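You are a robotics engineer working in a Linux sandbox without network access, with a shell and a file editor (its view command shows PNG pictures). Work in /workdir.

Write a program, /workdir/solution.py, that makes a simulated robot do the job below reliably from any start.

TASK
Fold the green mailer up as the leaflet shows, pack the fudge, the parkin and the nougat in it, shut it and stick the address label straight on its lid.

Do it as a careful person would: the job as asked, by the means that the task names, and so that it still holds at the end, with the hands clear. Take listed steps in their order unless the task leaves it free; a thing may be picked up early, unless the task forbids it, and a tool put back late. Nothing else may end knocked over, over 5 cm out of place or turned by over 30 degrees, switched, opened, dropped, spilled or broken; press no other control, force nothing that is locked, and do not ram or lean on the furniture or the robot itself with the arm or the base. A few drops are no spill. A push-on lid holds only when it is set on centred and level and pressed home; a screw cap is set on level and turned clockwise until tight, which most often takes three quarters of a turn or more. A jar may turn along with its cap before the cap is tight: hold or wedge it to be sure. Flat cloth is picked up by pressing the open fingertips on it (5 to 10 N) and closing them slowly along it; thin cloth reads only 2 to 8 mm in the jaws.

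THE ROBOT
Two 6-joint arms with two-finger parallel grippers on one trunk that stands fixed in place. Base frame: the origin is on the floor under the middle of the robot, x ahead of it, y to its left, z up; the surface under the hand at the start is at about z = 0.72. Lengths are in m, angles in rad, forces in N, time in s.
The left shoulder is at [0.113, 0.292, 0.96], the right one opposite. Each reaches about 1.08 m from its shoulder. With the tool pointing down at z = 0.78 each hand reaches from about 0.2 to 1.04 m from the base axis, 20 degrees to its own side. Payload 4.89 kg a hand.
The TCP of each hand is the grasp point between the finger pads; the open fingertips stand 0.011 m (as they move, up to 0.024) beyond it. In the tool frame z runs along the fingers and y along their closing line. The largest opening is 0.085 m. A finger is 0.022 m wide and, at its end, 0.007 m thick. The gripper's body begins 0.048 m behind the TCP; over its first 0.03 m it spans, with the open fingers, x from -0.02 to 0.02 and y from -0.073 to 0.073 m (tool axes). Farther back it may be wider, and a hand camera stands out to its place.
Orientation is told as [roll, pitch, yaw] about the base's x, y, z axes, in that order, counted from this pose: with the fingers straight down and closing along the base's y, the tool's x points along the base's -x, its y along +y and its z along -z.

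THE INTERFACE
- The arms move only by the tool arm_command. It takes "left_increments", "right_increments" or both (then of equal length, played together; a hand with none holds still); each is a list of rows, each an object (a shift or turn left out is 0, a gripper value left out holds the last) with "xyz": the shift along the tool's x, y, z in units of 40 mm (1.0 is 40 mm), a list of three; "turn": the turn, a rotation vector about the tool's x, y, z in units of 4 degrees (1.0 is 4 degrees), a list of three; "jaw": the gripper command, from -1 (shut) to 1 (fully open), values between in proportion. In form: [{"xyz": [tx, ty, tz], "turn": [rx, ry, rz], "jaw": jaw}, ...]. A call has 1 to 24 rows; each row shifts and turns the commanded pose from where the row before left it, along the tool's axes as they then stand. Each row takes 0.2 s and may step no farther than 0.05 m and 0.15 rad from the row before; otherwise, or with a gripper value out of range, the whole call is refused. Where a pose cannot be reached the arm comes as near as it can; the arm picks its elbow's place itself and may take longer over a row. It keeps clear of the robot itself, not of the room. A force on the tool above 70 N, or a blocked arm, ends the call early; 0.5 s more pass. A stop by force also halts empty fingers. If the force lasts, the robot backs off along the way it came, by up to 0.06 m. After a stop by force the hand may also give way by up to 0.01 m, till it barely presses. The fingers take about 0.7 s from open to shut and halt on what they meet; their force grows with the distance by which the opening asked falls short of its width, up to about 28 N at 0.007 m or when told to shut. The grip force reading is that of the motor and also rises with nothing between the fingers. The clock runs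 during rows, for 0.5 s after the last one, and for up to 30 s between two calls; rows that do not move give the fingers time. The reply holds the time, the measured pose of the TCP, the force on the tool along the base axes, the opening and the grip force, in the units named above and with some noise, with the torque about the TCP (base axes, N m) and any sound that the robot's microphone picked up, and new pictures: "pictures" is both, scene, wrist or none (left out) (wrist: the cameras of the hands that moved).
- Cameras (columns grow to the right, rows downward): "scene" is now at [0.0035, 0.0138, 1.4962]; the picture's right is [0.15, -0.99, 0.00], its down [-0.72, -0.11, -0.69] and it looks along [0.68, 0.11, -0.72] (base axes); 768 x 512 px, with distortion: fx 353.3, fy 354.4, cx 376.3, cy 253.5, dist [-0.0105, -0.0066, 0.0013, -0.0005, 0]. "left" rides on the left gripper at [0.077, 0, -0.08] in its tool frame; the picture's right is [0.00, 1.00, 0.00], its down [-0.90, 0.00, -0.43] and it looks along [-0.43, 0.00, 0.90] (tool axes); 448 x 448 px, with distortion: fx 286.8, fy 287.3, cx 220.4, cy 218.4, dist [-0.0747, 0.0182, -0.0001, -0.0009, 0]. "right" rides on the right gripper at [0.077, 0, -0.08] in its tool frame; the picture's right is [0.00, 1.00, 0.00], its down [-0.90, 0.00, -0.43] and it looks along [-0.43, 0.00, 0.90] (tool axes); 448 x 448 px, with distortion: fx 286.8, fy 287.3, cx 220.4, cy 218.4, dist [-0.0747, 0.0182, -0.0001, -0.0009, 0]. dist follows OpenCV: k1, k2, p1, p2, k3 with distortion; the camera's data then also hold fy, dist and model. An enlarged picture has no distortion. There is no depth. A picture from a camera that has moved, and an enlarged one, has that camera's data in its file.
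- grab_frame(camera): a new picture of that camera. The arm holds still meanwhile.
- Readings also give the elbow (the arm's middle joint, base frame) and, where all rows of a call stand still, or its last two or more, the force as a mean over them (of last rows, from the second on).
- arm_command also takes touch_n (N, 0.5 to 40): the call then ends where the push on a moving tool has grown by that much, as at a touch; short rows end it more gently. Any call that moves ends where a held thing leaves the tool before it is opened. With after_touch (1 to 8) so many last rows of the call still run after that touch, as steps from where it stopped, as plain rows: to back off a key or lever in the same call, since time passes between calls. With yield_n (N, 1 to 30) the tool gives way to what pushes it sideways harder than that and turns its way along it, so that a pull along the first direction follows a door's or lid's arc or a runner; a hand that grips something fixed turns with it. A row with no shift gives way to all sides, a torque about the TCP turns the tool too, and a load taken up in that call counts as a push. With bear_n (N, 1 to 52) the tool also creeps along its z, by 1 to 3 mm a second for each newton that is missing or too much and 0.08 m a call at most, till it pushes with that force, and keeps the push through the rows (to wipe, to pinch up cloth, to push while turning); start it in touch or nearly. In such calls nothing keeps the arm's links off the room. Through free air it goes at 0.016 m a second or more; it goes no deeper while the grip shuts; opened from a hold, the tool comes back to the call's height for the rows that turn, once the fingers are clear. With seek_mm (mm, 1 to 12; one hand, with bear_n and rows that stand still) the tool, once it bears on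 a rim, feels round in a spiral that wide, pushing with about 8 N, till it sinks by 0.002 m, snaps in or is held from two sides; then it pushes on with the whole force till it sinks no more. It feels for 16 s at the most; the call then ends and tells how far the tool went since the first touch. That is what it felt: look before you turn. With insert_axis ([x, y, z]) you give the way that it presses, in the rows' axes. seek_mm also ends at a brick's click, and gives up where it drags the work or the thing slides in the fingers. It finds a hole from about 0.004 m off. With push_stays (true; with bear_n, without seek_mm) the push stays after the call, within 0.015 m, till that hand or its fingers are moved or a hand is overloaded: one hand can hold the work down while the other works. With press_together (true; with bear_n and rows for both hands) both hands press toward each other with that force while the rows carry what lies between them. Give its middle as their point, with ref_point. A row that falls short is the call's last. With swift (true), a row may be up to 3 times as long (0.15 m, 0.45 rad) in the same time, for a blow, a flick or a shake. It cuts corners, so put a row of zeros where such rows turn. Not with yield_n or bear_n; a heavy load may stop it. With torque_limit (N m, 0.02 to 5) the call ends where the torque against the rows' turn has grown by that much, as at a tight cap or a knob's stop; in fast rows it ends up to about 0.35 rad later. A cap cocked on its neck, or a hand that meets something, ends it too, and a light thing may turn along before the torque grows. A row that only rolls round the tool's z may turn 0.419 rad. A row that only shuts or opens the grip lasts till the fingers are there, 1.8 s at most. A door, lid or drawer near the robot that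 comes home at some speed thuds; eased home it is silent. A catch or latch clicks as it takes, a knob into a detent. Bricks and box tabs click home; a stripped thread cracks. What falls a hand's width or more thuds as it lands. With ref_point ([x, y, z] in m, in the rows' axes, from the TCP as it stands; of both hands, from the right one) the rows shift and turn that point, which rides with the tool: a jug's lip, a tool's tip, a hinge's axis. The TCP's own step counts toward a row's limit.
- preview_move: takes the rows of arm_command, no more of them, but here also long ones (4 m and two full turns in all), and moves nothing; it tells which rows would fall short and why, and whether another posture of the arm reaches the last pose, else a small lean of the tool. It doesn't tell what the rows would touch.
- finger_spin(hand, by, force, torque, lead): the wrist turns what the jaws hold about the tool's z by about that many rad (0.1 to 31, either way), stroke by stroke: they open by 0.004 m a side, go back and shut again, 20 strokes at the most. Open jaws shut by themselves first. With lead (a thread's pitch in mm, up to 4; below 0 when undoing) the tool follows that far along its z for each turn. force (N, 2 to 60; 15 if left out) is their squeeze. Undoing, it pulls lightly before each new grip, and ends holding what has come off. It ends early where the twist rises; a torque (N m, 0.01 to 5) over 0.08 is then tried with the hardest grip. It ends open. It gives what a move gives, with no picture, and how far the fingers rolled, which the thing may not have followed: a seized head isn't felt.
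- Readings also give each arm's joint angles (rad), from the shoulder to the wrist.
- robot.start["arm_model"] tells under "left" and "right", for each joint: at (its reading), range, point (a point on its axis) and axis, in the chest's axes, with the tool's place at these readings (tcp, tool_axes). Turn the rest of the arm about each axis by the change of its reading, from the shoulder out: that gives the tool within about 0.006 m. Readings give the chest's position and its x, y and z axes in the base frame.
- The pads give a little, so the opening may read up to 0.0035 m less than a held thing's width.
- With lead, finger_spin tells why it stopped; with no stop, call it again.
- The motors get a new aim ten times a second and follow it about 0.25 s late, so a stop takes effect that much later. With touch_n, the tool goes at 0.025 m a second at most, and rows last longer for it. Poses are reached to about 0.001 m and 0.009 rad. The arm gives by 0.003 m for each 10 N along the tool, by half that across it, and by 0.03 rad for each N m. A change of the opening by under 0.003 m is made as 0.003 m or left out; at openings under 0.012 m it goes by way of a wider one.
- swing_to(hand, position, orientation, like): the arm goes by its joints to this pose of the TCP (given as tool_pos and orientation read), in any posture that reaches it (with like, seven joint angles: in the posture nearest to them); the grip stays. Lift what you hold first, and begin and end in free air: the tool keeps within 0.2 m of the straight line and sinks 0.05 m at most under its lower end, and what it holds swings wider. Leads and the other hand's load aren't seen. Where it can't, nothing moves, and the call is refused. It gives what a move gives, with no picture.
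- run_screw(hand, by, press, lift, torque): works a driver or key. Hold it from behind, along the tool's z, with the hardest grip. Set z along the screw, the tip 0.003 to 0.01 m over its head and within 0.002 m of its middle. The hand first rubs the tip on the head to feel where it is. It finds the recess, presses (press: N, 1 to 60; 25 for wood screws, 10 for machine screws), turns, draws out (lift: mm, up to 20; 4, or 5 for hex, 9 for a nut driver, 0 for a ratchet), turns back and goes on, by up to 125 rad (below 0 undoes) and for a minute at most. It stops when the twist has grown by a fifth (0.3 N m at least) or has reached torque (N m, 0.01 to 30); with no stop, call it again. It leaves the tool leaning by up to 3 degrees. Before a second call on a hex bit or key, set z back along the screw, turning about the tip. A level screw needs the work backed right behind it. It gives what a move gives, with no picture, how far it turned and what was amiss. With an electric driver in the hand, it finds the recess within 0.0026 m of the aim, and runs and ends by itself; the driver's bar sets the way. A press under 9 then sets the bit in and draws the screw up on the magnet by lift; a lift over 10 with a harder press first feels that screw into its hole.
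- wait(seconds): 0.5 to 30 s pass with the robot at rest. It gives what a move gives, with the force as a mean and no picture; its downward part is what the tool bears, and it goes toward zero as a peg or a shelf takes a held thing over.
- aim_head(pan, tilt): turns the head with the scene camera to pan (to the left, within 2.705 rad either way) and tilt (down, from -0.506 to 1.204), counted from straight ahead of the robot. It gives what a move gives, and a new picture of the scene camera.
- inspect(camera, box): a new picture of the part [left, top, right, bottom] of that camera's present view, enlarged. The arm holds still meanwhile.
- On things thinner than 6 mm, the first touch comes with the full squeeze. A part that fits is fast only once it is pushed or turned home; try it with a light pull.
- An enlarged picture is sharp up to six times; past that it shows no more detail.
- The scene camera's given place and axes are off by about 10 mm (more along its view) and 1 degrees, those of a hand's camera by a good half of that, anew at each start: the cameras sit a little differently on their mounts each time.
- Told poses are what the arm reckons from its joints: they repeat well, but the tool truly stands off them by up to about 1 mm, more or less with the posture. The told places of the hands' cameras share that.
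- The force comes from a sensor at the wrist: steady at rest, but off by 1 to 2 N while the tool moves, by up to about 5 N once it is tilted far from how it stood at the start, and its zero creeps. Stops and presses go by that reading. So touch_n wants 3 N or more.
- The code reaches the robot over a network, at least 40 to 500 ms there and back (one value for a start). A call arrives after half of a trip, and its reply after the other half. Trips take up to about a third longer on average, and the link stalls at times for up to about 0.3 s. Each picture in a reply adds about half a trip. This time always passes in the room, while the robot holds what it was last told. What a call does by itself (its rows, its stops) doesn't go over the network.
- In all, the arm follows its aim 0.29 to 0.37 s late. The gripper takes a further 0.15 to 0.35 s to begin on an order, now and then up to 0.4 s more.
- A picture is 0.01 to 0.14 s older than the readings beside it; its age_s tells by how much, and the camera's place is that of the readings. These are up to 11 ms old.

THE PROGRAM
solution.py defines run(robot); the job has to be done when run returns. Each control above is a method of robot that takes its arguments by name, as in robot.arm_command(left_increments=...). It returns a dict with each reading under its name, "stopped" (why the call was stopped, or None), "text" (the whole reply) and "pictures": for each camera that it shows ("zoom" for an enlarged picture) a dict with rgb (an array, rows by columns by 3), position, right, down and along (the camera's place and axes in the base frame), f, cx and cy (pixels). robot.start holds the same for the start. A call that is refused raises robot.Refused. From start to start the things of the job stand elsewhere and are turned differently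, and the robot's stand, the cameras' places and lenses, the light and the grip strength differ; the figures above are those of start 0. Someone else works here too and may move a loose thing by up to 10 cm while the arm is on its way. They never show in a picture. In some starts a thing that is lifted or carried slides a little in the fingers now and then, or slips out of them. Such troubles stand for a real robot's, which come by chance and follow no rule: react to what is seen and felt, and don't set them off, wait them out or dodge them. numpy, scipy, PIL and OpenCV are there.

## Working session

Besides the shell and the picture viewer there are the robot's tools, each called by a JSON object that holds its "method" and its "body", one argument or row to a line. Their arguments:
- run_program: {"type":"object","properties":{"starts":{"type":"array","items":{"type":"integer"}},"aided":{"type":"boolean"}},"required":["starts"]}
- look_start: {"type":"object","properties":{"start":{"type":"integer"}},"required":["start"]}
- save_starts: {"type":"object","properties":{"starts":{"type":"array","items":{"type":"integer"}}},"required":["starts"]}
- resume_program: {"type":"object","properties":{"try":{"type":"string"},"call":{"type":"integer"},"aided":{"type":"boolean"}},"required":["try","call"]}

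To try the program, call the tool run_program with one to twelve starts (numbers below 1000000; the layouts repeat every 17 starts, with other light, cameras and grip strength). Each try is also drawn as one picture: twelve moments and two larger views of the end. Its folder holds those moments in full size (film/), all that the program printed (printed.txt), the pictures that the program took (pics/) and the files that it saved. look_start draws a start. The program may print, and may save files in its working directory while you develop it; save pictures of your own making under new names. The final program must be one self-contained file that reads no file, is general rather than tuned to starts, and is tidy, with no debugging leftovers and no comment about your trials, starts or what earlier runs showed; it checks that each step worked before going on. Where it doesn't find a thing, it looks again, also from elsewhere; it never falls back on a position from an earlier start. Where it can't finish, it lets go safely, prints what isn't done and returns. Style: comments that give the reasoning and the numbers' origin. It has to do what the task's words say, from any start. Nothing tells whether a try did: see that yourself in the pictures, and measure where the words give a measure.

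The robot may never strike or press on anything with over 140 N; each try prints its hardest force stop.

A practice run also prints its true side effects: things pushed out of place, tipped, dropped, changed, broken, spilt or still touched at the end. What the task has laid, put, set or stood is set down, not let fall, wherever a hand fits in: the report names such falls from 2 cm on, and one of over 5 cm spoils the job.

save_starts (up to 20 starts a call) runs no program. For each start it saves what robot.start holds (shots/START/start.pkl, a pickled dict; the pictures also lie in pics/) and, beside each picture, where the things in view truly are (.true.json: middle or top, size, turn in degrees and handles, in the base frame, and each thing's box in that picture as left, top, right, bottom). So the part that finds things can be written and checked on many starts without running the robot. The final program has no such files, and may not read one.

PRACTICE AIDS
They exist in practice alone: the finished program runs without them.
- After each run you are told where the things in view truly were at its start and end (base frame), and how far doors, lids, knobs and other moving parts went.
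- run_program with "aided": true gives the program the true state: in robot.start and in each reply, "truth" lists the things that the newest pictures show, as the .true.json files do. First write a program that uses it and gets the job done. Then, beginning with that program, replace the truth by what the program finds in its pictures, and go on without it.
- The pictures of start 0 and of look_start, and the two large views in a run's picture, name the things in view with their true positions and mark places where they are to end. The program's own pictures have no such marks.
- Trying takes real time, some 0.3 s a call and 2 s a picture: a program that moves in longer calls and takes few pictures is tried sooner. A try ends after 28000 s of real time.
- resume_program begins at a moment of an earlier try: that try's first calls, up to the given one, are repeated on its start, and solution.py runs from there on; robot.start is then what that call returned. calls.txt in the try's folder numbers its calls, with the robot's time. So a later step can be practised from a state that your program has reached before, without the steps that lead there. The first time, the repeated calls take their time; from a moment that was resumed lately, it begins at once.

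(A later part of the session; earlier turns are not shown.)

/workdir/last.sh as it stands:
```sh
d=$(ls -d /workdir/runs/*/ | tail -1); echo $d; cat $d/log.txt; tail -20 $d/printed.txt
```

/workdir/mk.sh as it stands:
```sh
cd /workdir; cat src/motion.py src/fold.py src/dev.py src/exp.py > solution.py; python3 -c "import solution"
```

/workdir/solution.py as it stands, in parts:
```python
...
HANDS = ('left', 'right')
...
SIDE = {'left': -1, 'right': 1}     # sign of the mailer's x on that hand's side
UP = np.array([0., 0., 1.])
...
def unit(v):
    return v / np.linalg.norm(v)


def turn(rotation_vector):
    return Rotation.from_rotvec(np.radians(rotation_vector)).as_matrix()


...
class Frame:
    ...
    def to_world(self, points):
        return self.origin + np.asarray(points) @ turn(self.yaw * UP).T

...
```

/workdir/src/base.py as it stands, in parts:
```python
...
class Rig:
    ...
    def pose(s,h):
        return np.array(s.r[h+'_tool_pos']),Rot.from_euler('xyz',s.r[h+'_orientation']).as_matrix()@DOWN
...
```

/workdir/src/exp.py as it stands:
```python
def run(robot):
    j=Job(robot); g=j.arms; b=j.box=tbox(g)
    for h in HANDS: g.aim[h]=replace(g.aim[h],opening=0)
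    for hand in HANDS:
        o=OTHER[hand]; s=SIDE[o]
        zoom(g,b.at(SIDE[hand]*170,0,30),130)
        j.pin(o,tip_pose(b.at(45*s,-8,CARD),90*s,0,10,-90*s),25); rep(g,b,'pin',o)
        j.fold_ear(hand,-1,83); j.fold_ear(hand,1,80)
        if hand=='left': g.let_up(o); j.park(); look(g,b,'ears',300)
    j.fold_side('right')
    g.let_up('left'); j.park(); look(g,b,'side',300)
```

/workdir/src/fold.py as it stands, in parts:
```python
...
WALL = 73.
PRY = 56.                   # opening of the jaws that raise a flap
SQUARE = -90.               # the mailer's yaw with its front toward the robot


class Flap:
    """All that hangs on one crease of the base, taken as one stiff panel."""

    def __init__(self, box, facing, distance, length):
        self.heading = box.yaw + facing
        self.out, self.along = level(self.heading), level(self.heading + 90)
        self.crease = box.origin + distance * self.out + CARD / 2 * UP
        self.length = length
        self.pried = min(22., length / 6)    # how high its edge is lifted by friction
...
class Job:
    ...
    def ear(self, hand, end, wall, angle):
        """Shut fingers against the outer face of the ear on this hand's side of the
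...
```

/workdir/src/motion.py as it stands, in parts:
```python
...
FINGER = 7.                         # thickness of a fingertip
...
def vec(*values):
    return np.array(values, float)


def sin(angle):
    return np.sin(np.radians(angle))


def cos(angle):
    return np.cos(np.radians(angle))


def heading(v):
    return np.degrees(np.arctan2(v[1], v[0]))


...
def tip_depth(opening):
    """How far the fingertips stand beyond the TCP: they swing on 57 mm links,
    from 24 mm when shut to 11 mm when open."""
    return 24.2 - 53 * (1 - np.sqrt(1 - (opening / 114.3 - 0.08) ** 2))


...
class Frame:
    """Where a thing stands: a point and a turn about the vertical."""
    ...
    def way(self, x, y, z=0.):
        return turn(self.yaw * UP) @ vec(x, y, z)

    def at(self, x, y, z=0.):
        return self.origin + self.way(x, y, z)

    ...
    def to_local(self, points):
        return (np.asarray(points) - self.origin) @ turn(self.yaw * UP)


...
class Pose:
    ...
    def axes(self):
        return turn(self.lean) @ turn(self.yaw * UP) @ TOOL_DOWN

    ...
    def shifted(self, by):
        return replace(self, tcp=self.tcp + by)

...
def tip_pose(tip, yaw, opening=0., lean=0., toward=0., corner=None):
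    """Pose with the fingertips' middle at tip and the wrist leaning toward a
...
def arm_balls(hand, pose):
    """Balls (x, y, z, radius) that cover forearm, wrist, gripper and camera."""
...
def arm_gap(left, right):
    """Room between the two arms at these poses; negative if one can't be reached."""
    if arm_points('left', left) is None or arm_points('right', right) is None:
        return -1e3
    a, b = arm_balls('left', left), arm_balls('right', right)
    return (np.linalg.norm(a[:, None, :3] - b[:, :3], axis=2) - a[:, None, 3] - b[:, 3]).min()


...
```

```bash
cd /workdir; sh last.sh; ls runs/024_start0 runs/024_start0/film runs/024_start0/pics; ls tmp; tail -5 runs/023_start0/calls.txt | cut -c1-200
```

```text
/workdir/runs/024_start0/
[6 180s] pin |r tip=[46.7 -6.8 4.1] e=[ 1.6 1.1 12. ] F=[ 2.9 -7.3 30.5] o=0.0 bw=80 fw=83 lfe=-1 l=1 rbe=-1 rfe=-1 box=[0. 0. 1.],-91.0,0
   [7]> left hand out of reach, approached as far as the arm can: row 7 (row 7: the arm would meet the robot's body; short by 0.004 m and 0.017 rad)
   [8]> left hand out of reach, approached as far as the arm can: row 1 (row 1: the arm would meet the robot's body; short by 0.043 m and 0.052 rad)
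[9 191s] ear |l tip=[-283. -94.3 130. ] e=[ 0. 0. -0.1] F=[-0.4 0.4 -0.9] o=0.0 bw=80 fw=83 lfe=-1 l=1 rbe=-1 rfe=-1 box=[-1. -0. 1.],-91.0,0
[10 196s] ear rest bw=80 fw=83 lfe=-1 lwt=1 l=1 rbe=-1 rfe=-1 box=[-1. -0. 1.],-91.0,0
[13 210s] ear |l tip=[-69.8 37.8 36.2] e=[ 0.4 0.6 -0.3] F=[-1.7 -0.5 -0.2] o=0.0 bw=77 fw=83 lbe=135 lfe=-1 llw=10 lwt=1 rbe=-1 rfe=-1 box=[3. 5. 1.],-94.0,0
[14 213s] ear rest bw=75 fw=83 llw=10 lwt=1 rbe=-1 rfe=-1 box=[3. 5. 1.],-94.0,0
[18 219s] ears box=[3. 5. 1.],-94.0,0
[23 230s] pin |l tip=[-45.8 -7.8 4.7] e=[-0.7 0.3 12.2] F=[-2.6 -6.6 30.5] o=0.0 bw=75 fw=83 lbe=80 lfe=-1 llw=10 lwt=1 rfe=-1 box=[3. 6. 1.],-94.0,0
   [24]> right hand out of reach, approached as far as the arm can: row 7 (row 7: the arm would meet the robot's body; short by 0.016 m and 0.035 rad)
   [25]> right hand out of reach, approached as far as the arm can: row 1 (row 1: the arm would meet the robot's body; short by 0.037 m and 0.052 rad)
[26 241s] ear |r tip=[293.3 -89.8 135.7] e=[0. 0. 0.] F=[ 0.4 -0.9 0. ] o=0.0 bw=75 fw=83 lbe=80 lfe=-1 llw=10 lwt=1 rfe=-1 box=[3. 6. 1.],-94.0,0
[27 245s] ear rest bw=75 fw=83 lbe=80 lfe=-1 lwt=1 rfe=-1 box=[3. 6. 1.],-94.0,0
[30 260s] ear |r tip=[70.1 37.9 37.6] e=[-0.1 0.6 1.2] F=[ 0.9 -1.2 0.4] o=0.0 bw=76 fw=83 lbe=80 lfe=-1 low=1 rbe=142 rfe=-1 rlw=6 box=[2. 8. 1.],-93.0,0
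[31 263s] ear rest bw=73 fw=83 lbe=80 lfe=-1 low=1 lwt=1 rbe=84 rlw=6 box=[2. 8. 1.],-93.0,0
[35 273s] edge |r tip=[273.4 -3.9 1.7] e=[-0. 0.6 0.6] F=[1.7 0.3 0.8] o=55.9 bw=73 fw=83 lbe=80 lfe=-1 low=1 lwt=1 rfe=-1 box=[2. 8. 1.],-93.0,0
[36 275s] preload |r tip=[271.7 -3.5 2.8] e=[1.2 1. 1.6] F=[2.5 0.4 4.1] o=56.4 bw=73 fw=83 lbe=80 lfe=-1 low=1 lwt=1 rfe=-1 box=[2. 8. 1.],-93.0,0
[37 277s] edge |r tip=[265.3 -4. 2.5] e=[-0. 0.5 1.4] F=[ 0.7 -0.4 3.5] o=55.9 bw=73 fw=83 lbe=80 lfe=-1 low=1 lwt=1 rfe=-1 box=[2. 8. 1.],-93.0,0
[38 278s] preload |r tip=[263.1 -4.3 3.1] e=[0.8 0.3 1.9] F=[ 3.8 -0.1 5.9] o=56.4 bw=73 fw=83 lbe=80 lfe=-1 low=1 lwt=1 rfe=-1 box=[2. 8. 1.],-93.0,0
[39 281s] lifted |r tip=[261.1 -2.9 13. ] e=[ 0.5 0.2 -0. ] F=[ 0.9 -0.7 0.5] o=55.9 bw=73 fw=83 lbe=80 lfe=-1 low=1 lwt=1 rfe=-1 box=[2. 8. 1.],-93.0,0
[40 283s] handed |r tip=[261.1 -5.3 12.8] e=[0.5 0.3 0.6] F=[-0.2 0.2 2.1] o=55.9 bw=73 fw=83 lbe=80 lfe=-1 low=1 lwt=1 rfe=-1 box=[2. 8. 1.],-93.0,0
[42 288s] side 40 |r tip=[223.5 -5.7 81.8] e=[0.4 0.3 0.3] F=[ 0.5 -0.3 0.1] o=55.9 bw=73 fw=83 lbe=80 lfe=-1 low=1 lwt=1 rfe=-1 box=[2. 8. 1.],-93.0,0
[43 291s] side 70 |r tip=[159.6 -5.5 129.4] e=[0.4 0.4 0.6] F=[ 0.6 -0.3 0.4] o=55.9 bw=73 fw=83 lbe=80 lfe=-1 low=1 lwt=1 rbe=84 rfe=-1 rlw=6 box=[2. 8. 1.],-93.0,0
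[44 293s] side 88 |r tip=[115.9 -4.9 138.5] e=[0.4 1. 0.7] F=[ 0.4 -0.4 0.4] o=55.9 bw=73 fw=83 lbe=80 lfe=-1 low=1 lwt=1 rbe=84 rfe=-1 rlw=6 box=[2. 8. 1.],-93.0,0
[45 296s] roll 55 |r tip=[ 72.2 -4.7 110. ] e=[0.6 1.3 0.9] F=[ 0.3 -0.3 0.2] o=55.9 bw=73 fw=83 lbe=80 lfe=-1 low=1 lwt=1 l=-1 rbe=84 rfe=-1 rlw=6 box=[2. 8. 1.],-93.0,0
[46 300s] roll 90 |r tip=[90.7 -4.3 80. ] e=[ 0.3 0.7 -0.4] F=[ 0.4 -0.2 0.5] o=70.1 bw=73 fw=83 lbe=80 lfe=-1 low=1 lwt=1 rbe=84 rfe=-1 rlw=6 box=[2. 8. 1.],-93.0,0
[47 302s] straddle |r tip=[77. -4.5 72.4] e=[1.1 0.5 0.4] F=[ 0.6 -0.3 0. ] o=58.1 bw=73 fw=83 lbe=80 lfe=-1 low=1 lwt=1 rbe=84 rfe=-1 rlw=6 box=[2. 8. 1.],-93.0,0
[48 304s] down |r tip=[79.8 -4.2 50.1] e=[0.9 0.9 0.1] F=[ 0.2 -0.5 0.4] o=52.1 bw=73 fw=83 lbe=80 lfe=-1 low=1 lwt=1 rbe=84 rfe=-1 box=[2. 8. 1.],-93.0,0
[49 306s] down |r tip=[83.6 -3.9 31.3] e=[ 0.7 1.2 -0.7] F=[ 0.1 -0.1 0.6] o=43.9 bw=73 fw=83 lbe=80 lfe=-1 low=1 lwt=1 rbe=84 rfe=-1 box=[2. 8. 1.],-93.0,0
[50 308s] close 30 f=0.0 |r tip=[90.2 -3.9 31.4] e=[ 0.3 1.2 -0.6] F=[ 0.2 -0.4 0.5] o=30.0 bw=73 fw=83 lbe=80 lfe=-1 low=1 lwt=1 rbe=84 rfe=-1 box=[2. 8. 1.],-93.0,0
[51 310s] close 20 f=0.1 |r tip=[95. -3.8 31.4] e=[ 0.1 1.3 -0.6] F=[-0.2 -0.2 0. ] o=19.9 bw=73 fw=83 lbe=80 lfe=-1 low=1 lwt=1 rbe=84 rfe=-1 box=[2. 8. 1.],-93.0,0
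[52 311s] close 14 f=0.0 |r tip=[98.6 -4. 31.6] e=[ 0.7 1. -0.4] F=[-0.2 -0.1 0.3] o=13.9 bw=73 fw=83 lbe=80 lfe=-1 low=1 lwt=1 rbe=84 rfe=-1 box=[2. 8. 1.],-93.0,0
[53 312s] close 10 f=0.1 |r tip=[100.6 -4.3 31.5] e=[ 0.7 0.7 -0.5] F=[ 0.2 -0.1 0.4] o=10.1 bw=73 fw=83 lbe=80 lfe=-1 low=1 lwt=1 rbe=84 rfe=-1 box=[2. 8. 1.],-93.0,0
[54 314s] close 7 f=0.0 |r tip=[101.6 -4.1 31.1] e=[ 0.2 0.9 -0.9] F=[-0.1 -0.1 0.3] o=6.7 bw=73 fw=83 lbe=80 lfe=-1 low=1 rbe=84 rfe=-1 box=[2. 8. 1.],-93.0,0
[55 316s] open |r tip=[101.6 -4.4 32.2] e=[ 0.2 0.6 -0.7] F=[ 0.2 -0.2 0.7] o=30.0 bw=73 fw=83 lbe=80 lfe=-1 low=1 lwt=1 rbe=84 rfe=-1 box=[2. 8. 1.],-93.0,0
[56 318s] up |r tip=[102.2 -4.6 129.4] e=[ 0.8 0.4 -0.6] F=[ 0.3 -0.2 0.1] o=30.0 bw=73 fw=83 lbe=80 lfe=-1 low=1 lwt=1 l=-1 rbe=84 rfe=-1 rlw=6 box=[2. 8. 1.],-93.0,0
[60 324s] side box=[2. 8. 1.],-93.0,0
runs/024_start0:
calls.txt
film
film.png
log.txt
pics
printed.txt
snaps
solution.py

runs/024_start0/film:
00_102s.png
01_120s.png
02_136s.png
03_156s.png
04_169s.png
05_180s.png
06_215s.png
07_232s.png
08_259s.png
09_288s.png
10_324s.png
11_325s.png

runs/024_start0/pics:
090_scene.json
090_scene.png
091_scene.json
091_scene.png
092_zoom.json
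092_zoom.png
111_scene.json
111_scene.png
112_zoom.json
112_zoom.png
113_zoom.json
113_zoom.png
160_scene.json
160_scene.png
161_zoom.json
161_zoom.png
a.png
b.png
exp_a.py
m0.png
m1.png
m2.png
m3.png
plan.py
rect.py
top.py
60 163.3 s arm_command
61 164.5 s arm_command
62 169.1 s arm_command
63 169.4 s grab_frame
64 170.0 s inspect
```

View /workdir/start0/pics/000_scene.png

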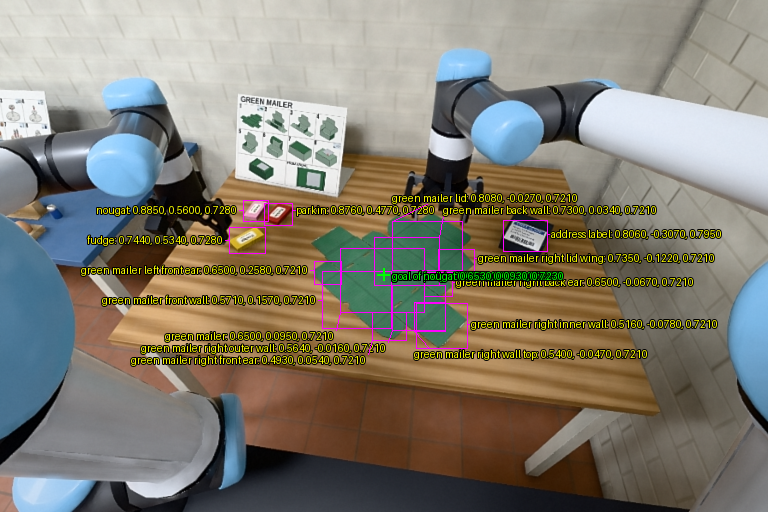

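View /workdir/runs/024_start0/pics/161_zoom.png

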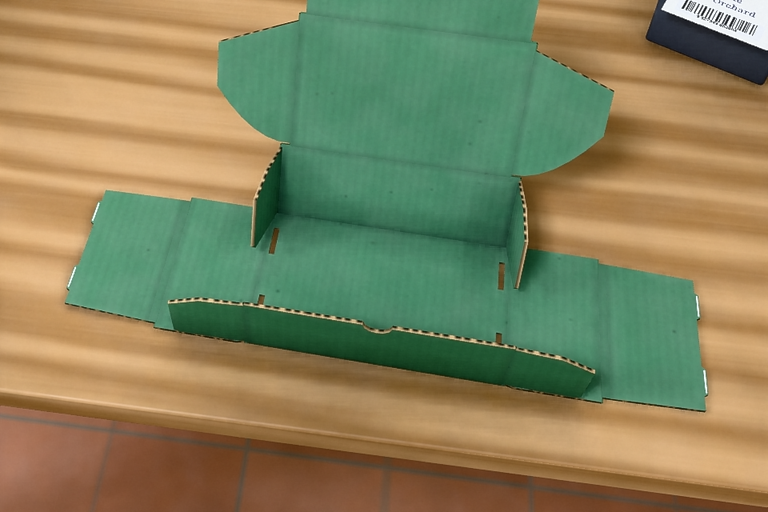

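```bash
cd /workdir; ls runs/00[1-4]*/pics | head -40; python3 - <<'E'
import pickle
s=pickle.load(open('runs/024_start0/snaps/'+sorted(__import__('os').listdir('runs/024_start0/snaps'))[-1],'rb'))
for k,v in s['truth'].items(): print(k,v)
E
```

```text
mailer {'name': 'green mailer', 'centre': [0.486, -0.002, 0.721], 'size': [0.206, 0.128, 0.003], 'yaw': -93.0, 'tilt': 0, 'foot_top_z': [0.72, 0.723]}
fudge {'name': 'fudge', 'centre': [0.744, 0.534, 0.728], 'size': [0.095, 0.052, 0.016], 'yaw': 142.0, 'tilt': 0, 'foot_top_z': [0.72, 0.736]}
inside {'name': 'green mailer inside', 'top': [0.49, -0.002, 0.723], 'size': [0.162, 0.101], 'yaw': -93.0}
parkin {'name': 'parkin', 'centre': [0.876, 0.477, 0.728], 'size': [0.088, 0.055, 0.016], 'yaw': 165.0, 'tilt': 0, 'foot_top_z': [0.72, 0.736]}
nougat {'name': 'nougat', 'centre': [0.885, 0.56, 0.728], 'size': [0.085, 0.048, 0.016], 'yaw': 175.0, 'tilt': 0, 'foot_top_z': [0.72, 0.736]}
address label {'name': 'address label', 'centre': [0.806, -0.307, 0.795], 'size': [0.1, 0.092, 0.0], 'yaw': -115.0, 'tilt': 0, 'foot_top_z': [0.794, 0.796]}
right inner wall {'name': 'green mailer right inner wall', 'centre': [0.476, -0.221, 0.722], 'handles': [[0.475, -0.249, 0.722]], 'moves': 'turns', 'axis': [-1.0, 0.05, 0.0], 'pivot': [0.478, -0.185, 0.722], 'now': 0.0, 'shut_open': [90.0, 0.0]}
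left inner wall {'name': 'green mailer left inner wall', 'centre': [0.497, 0.216, 0.722], 'handles': [[0.499, 0.244, 0.723]], 'moves': 'turns', 'axis': [1.0, -0.06, 0.0], 'pivot': [0.495, 0.18, 0.722], 'now': -0.0, 'shut_open': [90.0, 0.0]}
front wall {'name': 'green mailer front wall', 'centre': [0.418, 0.001, 0.757], 'moves': 'turns', 'axis': [0.05, 1.0, 0.0], 'pivot': [0.422, 0.001, 0.721], 'now': 83.1, 'shut_open': [90.0, 0.0]}
back wall {'name': 'green mailer back wall', 'centre': [0.561, -0.005, 0.757], 'moves': 'turns', 'axis': [-0.05, -1.0, 0.0], 'pivot': [0.55, -0.005, 0.721], 'now': 73.2, 'shut_open': [90.0, 0.0]}
right outer wall {'name': 'green mailer right outer wall', 'centre': [0.48, -0.142, 0.722], 'moves': 'turns', 'axis': [-1.0, 0.05, 0.0], 'pivot': [0.481, -0.105, 0.721], 'now': 0.0, 'shut_open': [90.0, 0.0]}
right front ear {'name': 'green mailer right front ear', 'centre': [0.412, -0.127, 0.756], 'handles': [[0.411, -0.151, 0.752]], 'moves': 'turns', 'axis': [-0.12, 0.01, 0.99], 'pivot': [0.413, -0.099, 0.758], 'now': -0.8, 'shut_open': [90.0, 0.0]}
right back ear {'name': 'green mailer right back ear', 'centre': [0.528, -0.107, 0.764], 'handles': [[0.505, -0.108, 0.766]], 'moves': 'turns', 'axis': [-0.29, 0.01, -0.96], 'pivot': [0.556, -0.105, 0.757], 'now': 84.0, 'shut_open': [90.0, 0.0]}
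right wall top {'name': 'green mailer right wall top', 'centre': [0.478, -0.182, 0.722], 'moves': 'turns', 'axis': [-1.0, 0.05, 0.0], 'pivot': [0.478, -0.178, 0.722], 'now': -0.0, 'shut_open': [90.0, 0.0]}
lid {'name': 'green mailer lid', 'centre': [0.59, -0.007, 0.851], 'moves': 'turns', 'axis': [-0.05, -1.0, 0.0], 'pivot': [0.571, -0.006, 0.791], 'now': -1.0, 'shut_open': [90.0, 0.0]}
right lid wing {'name': 'green mailer right lid wing', 'centre': [0.582, -0.126, 0.852], 'handles': [[0.581, -0.154, 0.865]], 'moves': 'turns', 'axis': [-0.31, 0.01, -0.95], 'pivot': [0.586, -0.099, 0.849], 'now': 6.5, 'shut_open': [90.0, 0.0]}
left front ear {'name': 'green mailer left front ear', 'centre': [0.423, 0.13, 0.756], 'handles': [[0.425, 0.153, 0.752]], 'moves': 'turns', 'axis': [0.12, -0.01, -0.99], 'pivot': [0.422, 0.101, 0.758], 'now': -0.8, 'shut_open': [90.0, 0.0]}
left wall top {'name': 'green mailer left wall top', 'centre': [0.494, 0.178, 0.722], 'moves': 'turns', 'axis': [1.0, -0.05, 0.0], 'pivot': [0.494, 0.174, 0.722], 'now': 0.7, 'shut_open': [90.0, 0.0]}
left back ear {'name': 'green mailer left back ear', 'centre': [0.538, 0.101, 0.763], 'handles': [[0.515, 0.106, 0.766]], 'moves': 'turns', 'axis': [0.29, -0.01, 0.96], 'pivot': [0.565, 0.094, 0.757], 'now': 79.5, 'shut_open': [90.0, 0.0]}
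left lid wing {'name': 'green mailer left lid wing', 'centre': [0.585, 0.11, 0.854], 'handles': [[0.585, 0.138, 0.868]], 'moves': 'turns', 'axis': [0.25, -0.02, 0.97], 'pivot': [0.587, 0.083, 0.851], 'now': 9.7, 'shut_open': [90.0, 0.0]}
left outer wall {'name': 'green mailer left outer wall', 'centre': [0.492, 0.138, 0.722], 'moves': 'turns', 'axis': [1.0, -0.05, 0.0], 'pivot': [0.491, 0.101, 0.721], 'now': 0.6, 'shut_open': [90.0, 0.0]}ls: cannot access 'runs/00[1-4]*/pics': No such file or directory
```

```bash
cd /workdir; python3 -c "
from PIL import Image
a=Image.open('runs/024_start0/film/08_259s.png'); print(a.size)
"; cat mont.py; cat tmp/plan.py
```

```text
(640, 400)
import sys
from PIL import Image, ImageDraw
# usage: mont.py out cols width files...
out,cols,w=sys.argv[1],int(sys.argv[2]),int(sys.argv[3]); fs=sys.argv[4:]
ims=[Image.open(f).convert('RGB') for f in fs]
ims=[i.resize((w,int(i.height*w/i.width)),Image.LANCZOS) for i in ims]
h=max(i.height for i in ims); rows=(len(ims)+cols-1)//cols
M=Image.new('RGB',(w*cols,h*rows))
for k,(i,f) in enumerate(zip(ims,fs)):
    ImageDraw.Draw(i).text((2,2),f.split('/')[-1],fill=(255,255,0))
    M.paste(i,((k%cols)*w,(k//cols)*h))
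M.save(out)
import sys,json,time; sys.path.insert(0,'/workdir')
from solution import *
for s in range(17):
    T={t['name']:t for t in json.load(open(f'/workdir/shots/{s}/pics/000_scene.true.json'))['things']}
    m=T['green mailer']; b=Frame(vec(m['centre'][0]*1000,m['centre'][1]*1000,720),m['yaw'])
    t=time.time(); p=Job.plan_front(None,b); print(s,b,round(p[0]),p[1:4],round(p[4].yaw),round(time.time()-t,1))
```

View /workdir/runs/024_start0/film/08_259s.png

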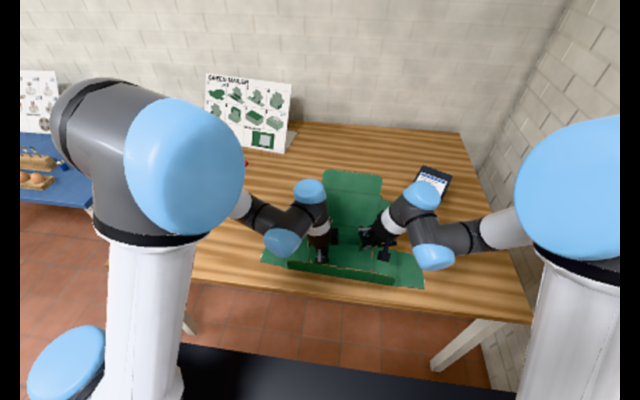

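```bash
cd /workdir
cat > src/model.py <<'E'


# ---------------------------------------------------------------------------
# The mailer.  Its frame lies on the table under the middle of the base, with x
# to its right and y toward the lid.  The sizes are those of the flat blank.
# ---------------------------------------------------------------------------

TABLE = 720.
CARD = 2.6                  # thickness; the creases hinge half way through it
HALF_LENGTH, HALF_DEPTH = 103.2, 64.
WALL = 73.
LID, TUCK = 124.7, 66.3
SQUARE = -90.               # the mailer's yaw with its front toward the robot


def _panels():
    """name: (the panel it hangs on, its outline).  An outline begins at one end of
    the crease and ends at the other, and runs counter-clockwise."""
    def whole(half):
        return half + [(-x, y) for x, y in half[::-1]]

    panels = {
        'base': (None, whole([(103.2, -64), (103.2, 64)])),
        'front': ('base', whole([(-100, -64), (-100, -136.6), (-11, -136.6), (-8, -129)])),
        'back': ('base', whole([(100, 64), (100, 137)])),
        'lid': ('back', whole([(92, 137), (92, 261.7)])),
        'tuck': ('lid', whole([(87, 261.7), (87, 308), (81, 322), (67, 328)]))}
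    on_the_right = {
        'outer': ('base', [(103.2, -64), (176.3, -64), (176.3, 64), (103.2, 64)]),
        'top': ('outer', [(176.3, -64), (183, -64), (183, 64), (176.3, 64)]),
        'inner': ('top', [(183, -58), (255.2, -58), (255.2, 58), (183, 58)]),
        'front ear': ('front', [(100, -135), (135, -133), (160, -119), (160, -66.5), (100, -66.5)]),
        'back ear': ('back', [(100, 66.5), (160, 66.5), (160, 119), (135, 133), (100, 135)]),
        'wing': ('lid', [(92, 139), (135, 160), (156, 191), (156, 232), (92, 255)])}
    for name, (parent, outline) in on_the_right.items():
        for side in HANDS:
            points = [(SIDE[side] * x, y) for x, y in outline][::SIDE[side]]
            panels[f'{side} {name}'] = (f'{side} {parent}' if parent in on_the_right else parent, points)
    return {name: (parent, np.c_[outline, np.zeros(len(outline))]) for name, (parent, outline) in panels.items()}


PANELS = _panels()


def placed(name, folds, points):
    """Where points of a panel, given on the flat blank with z from the card's
    middle, lie in the mailer's frame when the creases are folded by these angles."""
    parent, outline = PANELS[name]
    if parent is None:
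        return points + CARD / 2 * UP
    rotation = turn(folds.get(name, 0) * unit(outline[0] - outline[-1]))
    return placed(parent, folds, (points - outline[0]) @ rotation.T + outline[0])
E
cat > tmp/clear.py <<'E'
import sys; sys.path.insert(0,'/workdir')
from solution import *
from matplotlib.path import Path
E
python3 -c "import matplotlib; print(matplotlib.__version__)"; python3 -c "import scipy,cv2; print(scipy.__version__,cv2.__version__)"
```

```text
1.16.1 4.12.0Traceback (most recent call last):
  File "<string>", line 1, in <module>
    import matplotlib; print(matplotlib.__version__)
    ^^^^^^^^^^^^^^^^^
ModuleNotFoundError: No module named 'matplotlib'
```

```bash
cd /workdir; cat > tmp/clear.py <<'E'
import sys; sys.path.insert(0,'/workdir')
from solution import *
def seg(a,b,d=4):
    a,b=np.array(a,float),np.array(b,float); return np.linspace(a,b,int(np.linalg.norm(b-a)/d)+2)
def cloud(o):
    s=o/114.2-.086; c=np.sqrt(1-s*s); a=41.2-np.degrees(np.arcsin(s))
    K=vec(12.7+57.1*s,61.4+57.1*c); J=K+(17.9,-6.5); E=vec(30.6+31.5*cos(a)+4.1*sin(a),54.9+31.5*sin(a)-4.1*cos(a)); t=138+tip_depth(o)
    parts={}
    def add(n,line,w):
        P=np.vstack([seg(p,q,3) for p,q in zip(line,line[1:])])
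        parts.setdefault(n,[]).extend([(x,sg*y,z) for y,z in P for sg in(-1,1) for x in np.linspace(-w,w,5)])
    add('tip',[(o/2,t-10),(o/2,t),(o/2+7,t),(o/2+7.5,t-10)],11)
    add('pad',[(o/2,t-37),(o/2,t-13)],11); add('pad',[(o/2+7.5,t-13),(o/2+9,t-25),(o/2+16,K[1]+10)],11)
    add('link',[(o/2+16,K[1]+10),J+(5,2),E+(6,2),E+(4,-5),(36,50)],13.5)
    add('link',[K+(-5,3),(8,66)],19.5); add('link',[K+(5,3),(18,62)],19.5); add('palm',[(0,76),(25,76)],20)
    parts['body']=[(r*cos(a),r*sin(a),z) for z,r in [(60,30),(55,37.5),(40,37.5),(20,37.5),(0,38),(-20,42),(-40,42),(-70,50),(-104,62),(-140,55)] for a in range(0,360,15)]
    al,dn=vec(-.43,0,.9),vec(-.9,0,-.43)
    parts['cam']=[vec(77,y,58)+u*dn+w*al for y in np.linspace(-22,22,5) for u in np.linspace(-22,22,5) for w in(2,-12,-25)]
    return {n:np.array(p,float)-(0,0,138) for n,p in parts.items()}
def pdist(name,folds,P):
    ol=PANELS[name][1]; F=placed(name,folds,np.array([[0,0,0],[1,0,0],[0,1,0],[0,0,1.]])); L=(P-F[0])@(F[1:]-F[0]).T
    q=L[:,:2]; A=ol[:,:2]; B=np.roll(A,-1,0); d=B-A
    t=np.clip(((q[:,None]-A)*d).sum(2)/(d*d).sum(1),0,1); e=np.linalg.norm(q[:,None]-A-t[...,None]*d,axis=2).min(1)
    ins=(((A[:,1]>q[:,None,1])!=(B[:,1]>q[:,None,1]))&(q[:,None,0]<A[:,0]+d[:,0]*(q[:,None,1]-A[:,1])/(d[:,1]+1e-9))).sum(1)%2==1
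    return np.hypot(np.where(ins,0,e),L[:,2])-CARD/2
def clear(box,pose,folds,lim=12,tag=''):
    out=[]
    for n,p in cloud(pose.opening).items():
        P=box.to_local(pose.tcp+p@pose.axes.T)
        if P[:,2].min()<lim: out.append(f'{n}~table {P[:,2].min():.0f}')
        for name in PANELS:
            d=pdist(name,folds,P).min()
            if d<lim: out.append(f'{n}~{name} {d:.0f}')
    print(tag,', '.join(out))
def both(l,r):
    from scipy.spatial import cKDTree
    A,B=[np.vstack([p.tcp+c@p.axes.T for c in cloud(p.opening).values()]) for p in (l,r)]
    return round(cKDTree(A).query(B)[0].min()),round(arm_gap(l,r))
E
python3 - <<'E'
import re
s=open('/workdir/src/fold.py').read()
i=s.index('# -----'); j=s.index('class Flap')
s=s[:i]+"PRY = 56.                   # opening of the jaws that raise a flap\n\n\n"+s[j:]
open('/workdir/src/fold.py','w').write(s)
E
sed -i 's#src/motion.py src/fold.py#src/motion.py src/model.py src/fold.py#' mk.sh; sh mk.sh
cat > tmp/t1.py <<'E'
from clear import *
j=Job.__new__(Job); b=j.box=Frame(vec(478,0,720),-91)
for a in range(0,151,15):
    clear(b,j.ear('right',1,80,a),{'front':83,'back':80,'right back ear':a},tag=a)
E
cd tmp; python3 t1.py
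```

```text
0 tip~right back ear -0, pad~right back ear 3, link~right back ear 10
15 tip~right back ear 0, pad~right back ear 4, link~right back ear 11, link~right wing 7
30 tip~right back ear -0, pad~right back ear 5, link~right back ear 11, link~right wing 8
45 tip~right back ear 0, pad~right back ear 6
60 tip~right back ear -0, pad~right back ear 6
75 tip~right back ear 0, pad~right back ear 7
90 tip~right back ear 0, pad~right back ear 7
105 tip~right back ear 0, pad~right back ear 7
120 tip~right back ear -0, pad~right back ear 7, link~right back ear 12
135 tip~right back ear 0, pad~right back ear 6, link~right back ear 10
150 tip~right back ear 0, pad~right back ear 5, link~right back ear 9
```

```bash
cd /workdir; cat > tmp/lay.py <<'E'
import json,numpy as np,cv2,sys
sys.path.insert(0,'/workdir')
from solution import *
ims=[]
for s in range(17):
    T={t['name']:t for t in json.load(open(f'/workdir/shots/{s}/pics/000_scene.true.json'))['things']}
    im=np.full((250,330,3),255,np.uint8)
    def P(p): p=np.array(p); return np.c_[165-p[:,1]/4.2,290-p[:,0]/4.2].astype(np.int32)
    def fr(t): return Frame(vec(t['centre'][0]*1000,t['centre'][1]*1000,720),t['yaw'])
    def rect(f,a,b,c,dy=0): cv2.fillPoly(im,[P(f.to_world([(x*a/2,y*b/2+dy,0) for x,y in((1,1),(-1,1),(-1,-1),(1,-1))]))],c)
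    b=fr(T['green mailer'])
    for n,(p,o) in PANELS.items(): cv2.fillPoly(im,[P(b.to_world(o))],(90,170,90))
    g=Frame(vec(480,0,720),-90)
    for n,(p,o) in PANELS.items(): cv2.polylines(im,[P(g.to_world(o))],True,(255,0,0))
    for n,c in(('fudge',(0,200,220)),('parkin',(0,0,200)),('nougat',(200,150,255))):
        if n in T: rect(fr(T[n]),T[n]['size'][0]*1000,T[n]['size'][1]*1000,c)
    if 'address label' in T:
        f=fr(T['address label']); rect(f,120,118,(40,40,40),37); rect(f,100,92,(200,200,200))
    cv2.putText(im,str(s),(5,20),0,.7,(0,0,0)); cv2.rectangle(im,(0,0),(329,249),(0,0,0))
    ims.append(im)
ims+=[ims[0]*0]*3
cv2.imwrite('/workdir/tmp/a.png',np.vstack([np.hstack(ims[i*4:i*4+4]) for i in range(5)]))
E
python3 tmp/lay.py
```

```text
(no output)
```

View /workdir/tmp/a.png

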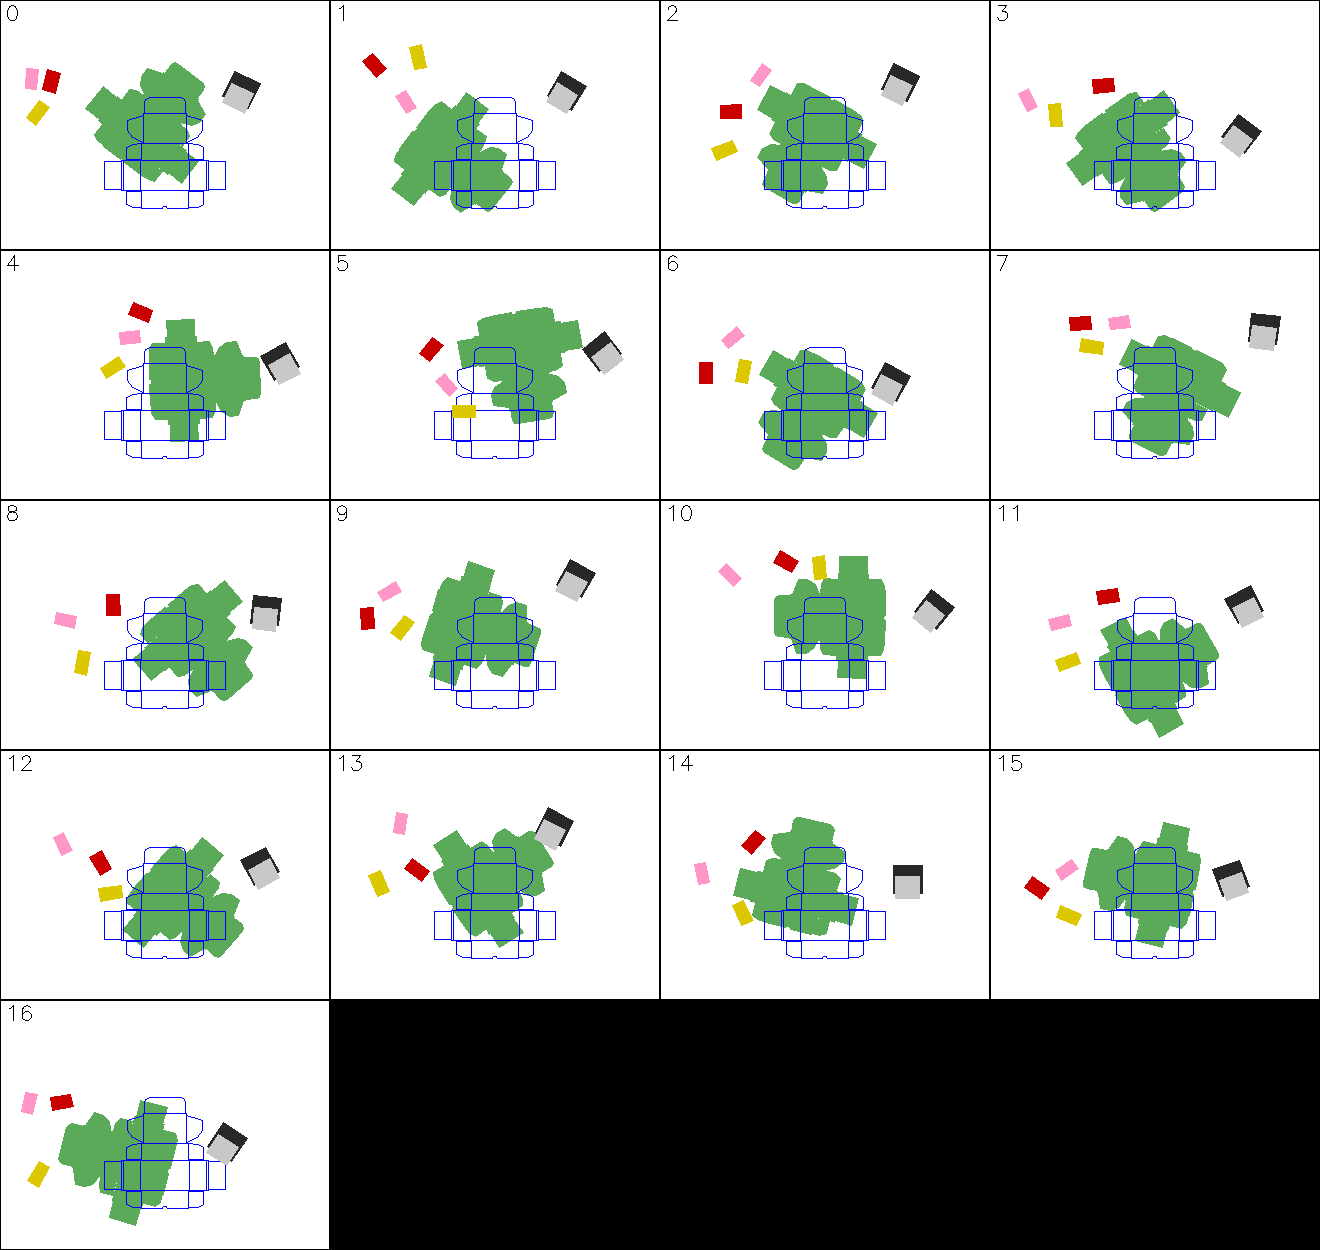

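```bash
cd /workdir; cat > tmp/t1.py <<'E'
from clear import *
b=Frame(vec(478,0,720),-90)
def against(box,name,folds,spot,lean,swung,side,yaw=0):
    face,behind=box.to_world(placed(name,folds,np.array([[spot[0],spot[1],-CARD/2],[spot[0],spot[1],-CARD/2-1]])))
    n=behind-face
    pose=tip_pose(face,yaw,0,lean,heading(box.way(side*cos(swung),-sin(swung))))
    return pose.shifted(abs(n@pose.axes[:,:2])@(11,FINGER)*n)
def low(h,p):
    B=arm_balls(h,p)[:15]; return round((B[:,2]-B[:,3]).min()-720)
pin=tip_pose(b.at(-45,-8,CARD),-90,0,10,90)
print('back ear')
for a in range(0,151,15):
    f={'front':83,'back':80,'right back ear':a}
    lean,sw=(np.interp(a,(0,45,90,150),k) for k in((57,55,38,20),(-20,0,20,25)))
    p=against(b,'right back ear',f,(144,90),lean,sw,1)
    clear(b,p,f,16,tag=(a,low('right',p),both(pin,p)))
print('front ear')
for a in range(0,151,15):
    f={'front':83,'back':80,'right front ear':a,'right back ear':82}
    p=against(b,'right front ear',f,(144,-105),12,0,1)
    clear(b,p,f,16,tag=(a,low('right',p),both(pin,p)))
E
cd tmp; python3 t1.py
```

```text
back ear
(0, 108, (187, 186)) tip~right back ear -0, pad~right back ear 2, link~right back ear 7
(15, 112, (184, 184)) tip~right back ear -0, pad~right back ear 4, link~right back ear 9
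(30, 117, (180, 179)) tip~right back ear -0, pad~right back ear 5, link~right back ear 12
(45, 121, (172, 171)) tip~right back ear 0, pad~right back ear 6, link~right back ear 15
(60, 143, (161, 161)) tip~right back ear -0, pad~right back ear 7, link~right back ear 15
(75, 146, (149, 148)) tip~right back ear 0, pad~right back ear 7, link~right back ear 15
(90, 152, (134, 126)) tip~right back ear 0, pad~right back ear 7, link~right back ear 13
(105, 164, (116, 109)) tip~right back ear 0, pad~right back ear 7, link~right back ear 12
(120, 176, (99, 93)) tip~right back ear -0, pad~right back ear 7, link~right back ear 11
(135, 187, (82, 76)) tip~right back ear 0, pad~right back ear 6, link~right back ear 10
(150, 197, (66, 60)) tip~right back ear 0, pad~right back ear 5, link~right back ear 9
front ear
(0, 234, (141, 134)) tip~right front ear -1, pad~right front ear -1, link~right front ear 6
(15, 235, (140, 133)) tip~right front ear -1, pad~right front ear -1, link~right front ear 7
(30, 237, (136, 129)) tip~right front ear -0, pad~right front ear -1, link~right front ear 8
(45, 238, (130, 123)) tip~right front ear 0, pad~right front ear 0, link~right front ear 10
(60, 239, (122, 113)) tip~right front ear 0, pad~right front ear 1, link~right front ear 10
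(75, 240, (110, 102)) tip~right front ear -0, pad~right front ear 2, link~right front ear 9
(90, 240, (96, 88)) tip~right front ear 0, pad~right front ear 2, link~right front ear 8
(105, 239, (87, 79)) tip~right front ear 0, pad~right front ear 3, link~right front ear 9
(120, 239, (77, 69)) tip~right front ear -0, pad~right front ear 3, link~right front ear 10
(135, 238, (67, 60)) tip~right front ear 0, pad~right front ear 3, link~right front ear 12
(150, 237, (59, 51)) tip~right front ear 0, pad~right front ear 2, link~right front ear 13
```

```bash
cd /workdir; cut -c1-170 runs/023_start0/log.txt | head -12; grep -n "" runs/023_start0/solution.py | sed -n '/def run/,$p'
```

```text
[7 120s] edge |r tip=[-11.3 343.2 1. ] e=[ 0. -0. -0.2] F=[0.1 1.9 0.9] o=56.4 fw=83 lfe=-1 lwt=1 box=[ 1. -0. 2.],-90.0,0
[8 121s] preload |r tip=[-11.3 342.9 1. ] e=[ 0. 2.6 -0.1] F=[0.5 7.1 0.5] o=55.9 fw=83 lfe=-1 lwt=1 box=[ 1. -0. 2.],-90.0,0
[9 124s] lifted |r tip=[-12.5 341.8 12.8] e=[ 0.4 2.4 -0.2] F=[0.1 7.2 0.5] o=55.9 fw=83 lfe=-1 lwt=1 l=4 tf=1 box=[ 1. -0. 2.],-90.0,0
[10 126s] handed |r tip=[ -9.8 341. 11.8] e=[ 0.5 1.7 -0.5] F=[1.4 6.1 0.7] o=56.4 fw=83 lfe=-1 lwt=1 l=4 tf=1 box=[ 1. -0. 2.],-90.0,0
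[11 128s] push 6.524978844143799 |r tip=[ -9.3 337.5 9. ] e=[ 0.8 2.3 -0.3] F=[2.8 6. 0.9] o=55.7 fw=83 lfe=-1 lwt=1 l=4 tf=1 box=[ 1. -0. 2.],-90.0,0
[12 130s] push 15 |r tip=[ -9.2 329.6 47.7] e=[ 0.7 0.9 -0.6] F=[1.1 2.7 0. ] o=55.9 fw=83 lfe=-1 lwt=1 l=8 tf=3 box=[ 1. -0. 2.],-90.0,0
[13 132s] push 22 |r tip=[ -9.6 318.4 79.4] e=[ 0.4 0.4 -0.5] F=[ 0.5 1.5 -0.8] o=55.9 fw=83 lfe=-1 lwt=1 l=11 tf=4 box=[ 1. -0. 2.],-90.0,0
[14 134s] push 30 |r tip=[ -9.4 302. 113.2] e=[ 0.6 0.5 -1. ] F=[ 0.2 1.5 -0.2] o=55.9 fw=83 lfe=-1 lwt=1 l=13 tf=4 box=[ 1. -0. 2.],-90.0,0
[15 136s] push 50 |r tip=[ -9.7 242.5 187.2] e=[ 0.3 0.4 -0.4] F=[0.3 1.8 0. ] o=55.9 fw=83 lfe=-1 lwt=1 l=14 tf=5 box=[ 1. -0. 2.],-90.0,0
[16 139s] push 70 |r tip=[ -9.3 161.9 232.7] e=[ 0.7 -0.1 -0.2] F=[-0.6 1.8 0.2] o=56.4 fw=83 lfe=-1 lwt=1 l=12 tf=5 box=[ 1. -0. 2.],-90.0,0
[17 142s] push 100 |r tip=[ -9.3 31.9 242.5] e=[ 0.7 0.3 -1.1] F=[-1. 1.5 -0.2] o=55.9 fw=83 lfe=-1 lwt=1 l=10 tf=4 box=[ 1. -0. 2.],-90.0,0
[18 145s] push 130 |r tip=[-9.1 15. 69.3] e=[ 0.9 1. -0.2] F=[-0.9 0.8 1.9] o=56.4 bw=129 fw=83 lfe=-1 lwt=1 l=4 box=[ 1. -0. 2.],-90.0,0
508:def run(robot):
509:    j=Job(robot); g=j.arms; g.pressing.add('left'); g.aim['left']=g.aim['left'].shifted(-14*UP); b=j.box=Frame(vec(478,1,720),-90.)
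510:    g.aim['right']=replace(g.aim['right'],opening=0)
511:    zoom(g,b.at(0,130),230)
512:    f=back_flap(b); hand='right'; yaw=180; along=10
513:    a=j.pry(hand,f,along,yaw,3)
514:    for a0,a1 in((a,a),(a,15),(15,22),(22,30),(30,50),(50,70),(70,100),(100,130),(130,143)):
515:        g.go(hand,*f.sweep(along,yaw,steps(a0,a1,3),30),swing=3 if a1==a else 8); rep(g,b,f'push {a1}',hand)
516:    g.call('wait',seconds=8); rep(g,b,'push',hand)
517:    g.go(hand,*f.bend(along,yaw,steps(143,70,8),30)); g.go(hand,g.aim[hand].shifted(50*f.out),tip_pose(b.at(320,170,130),90)); rep(g,b,f'  rest',hand)
518:    g.let_up('left'); j.park(); look(g,b,'back',400)
```

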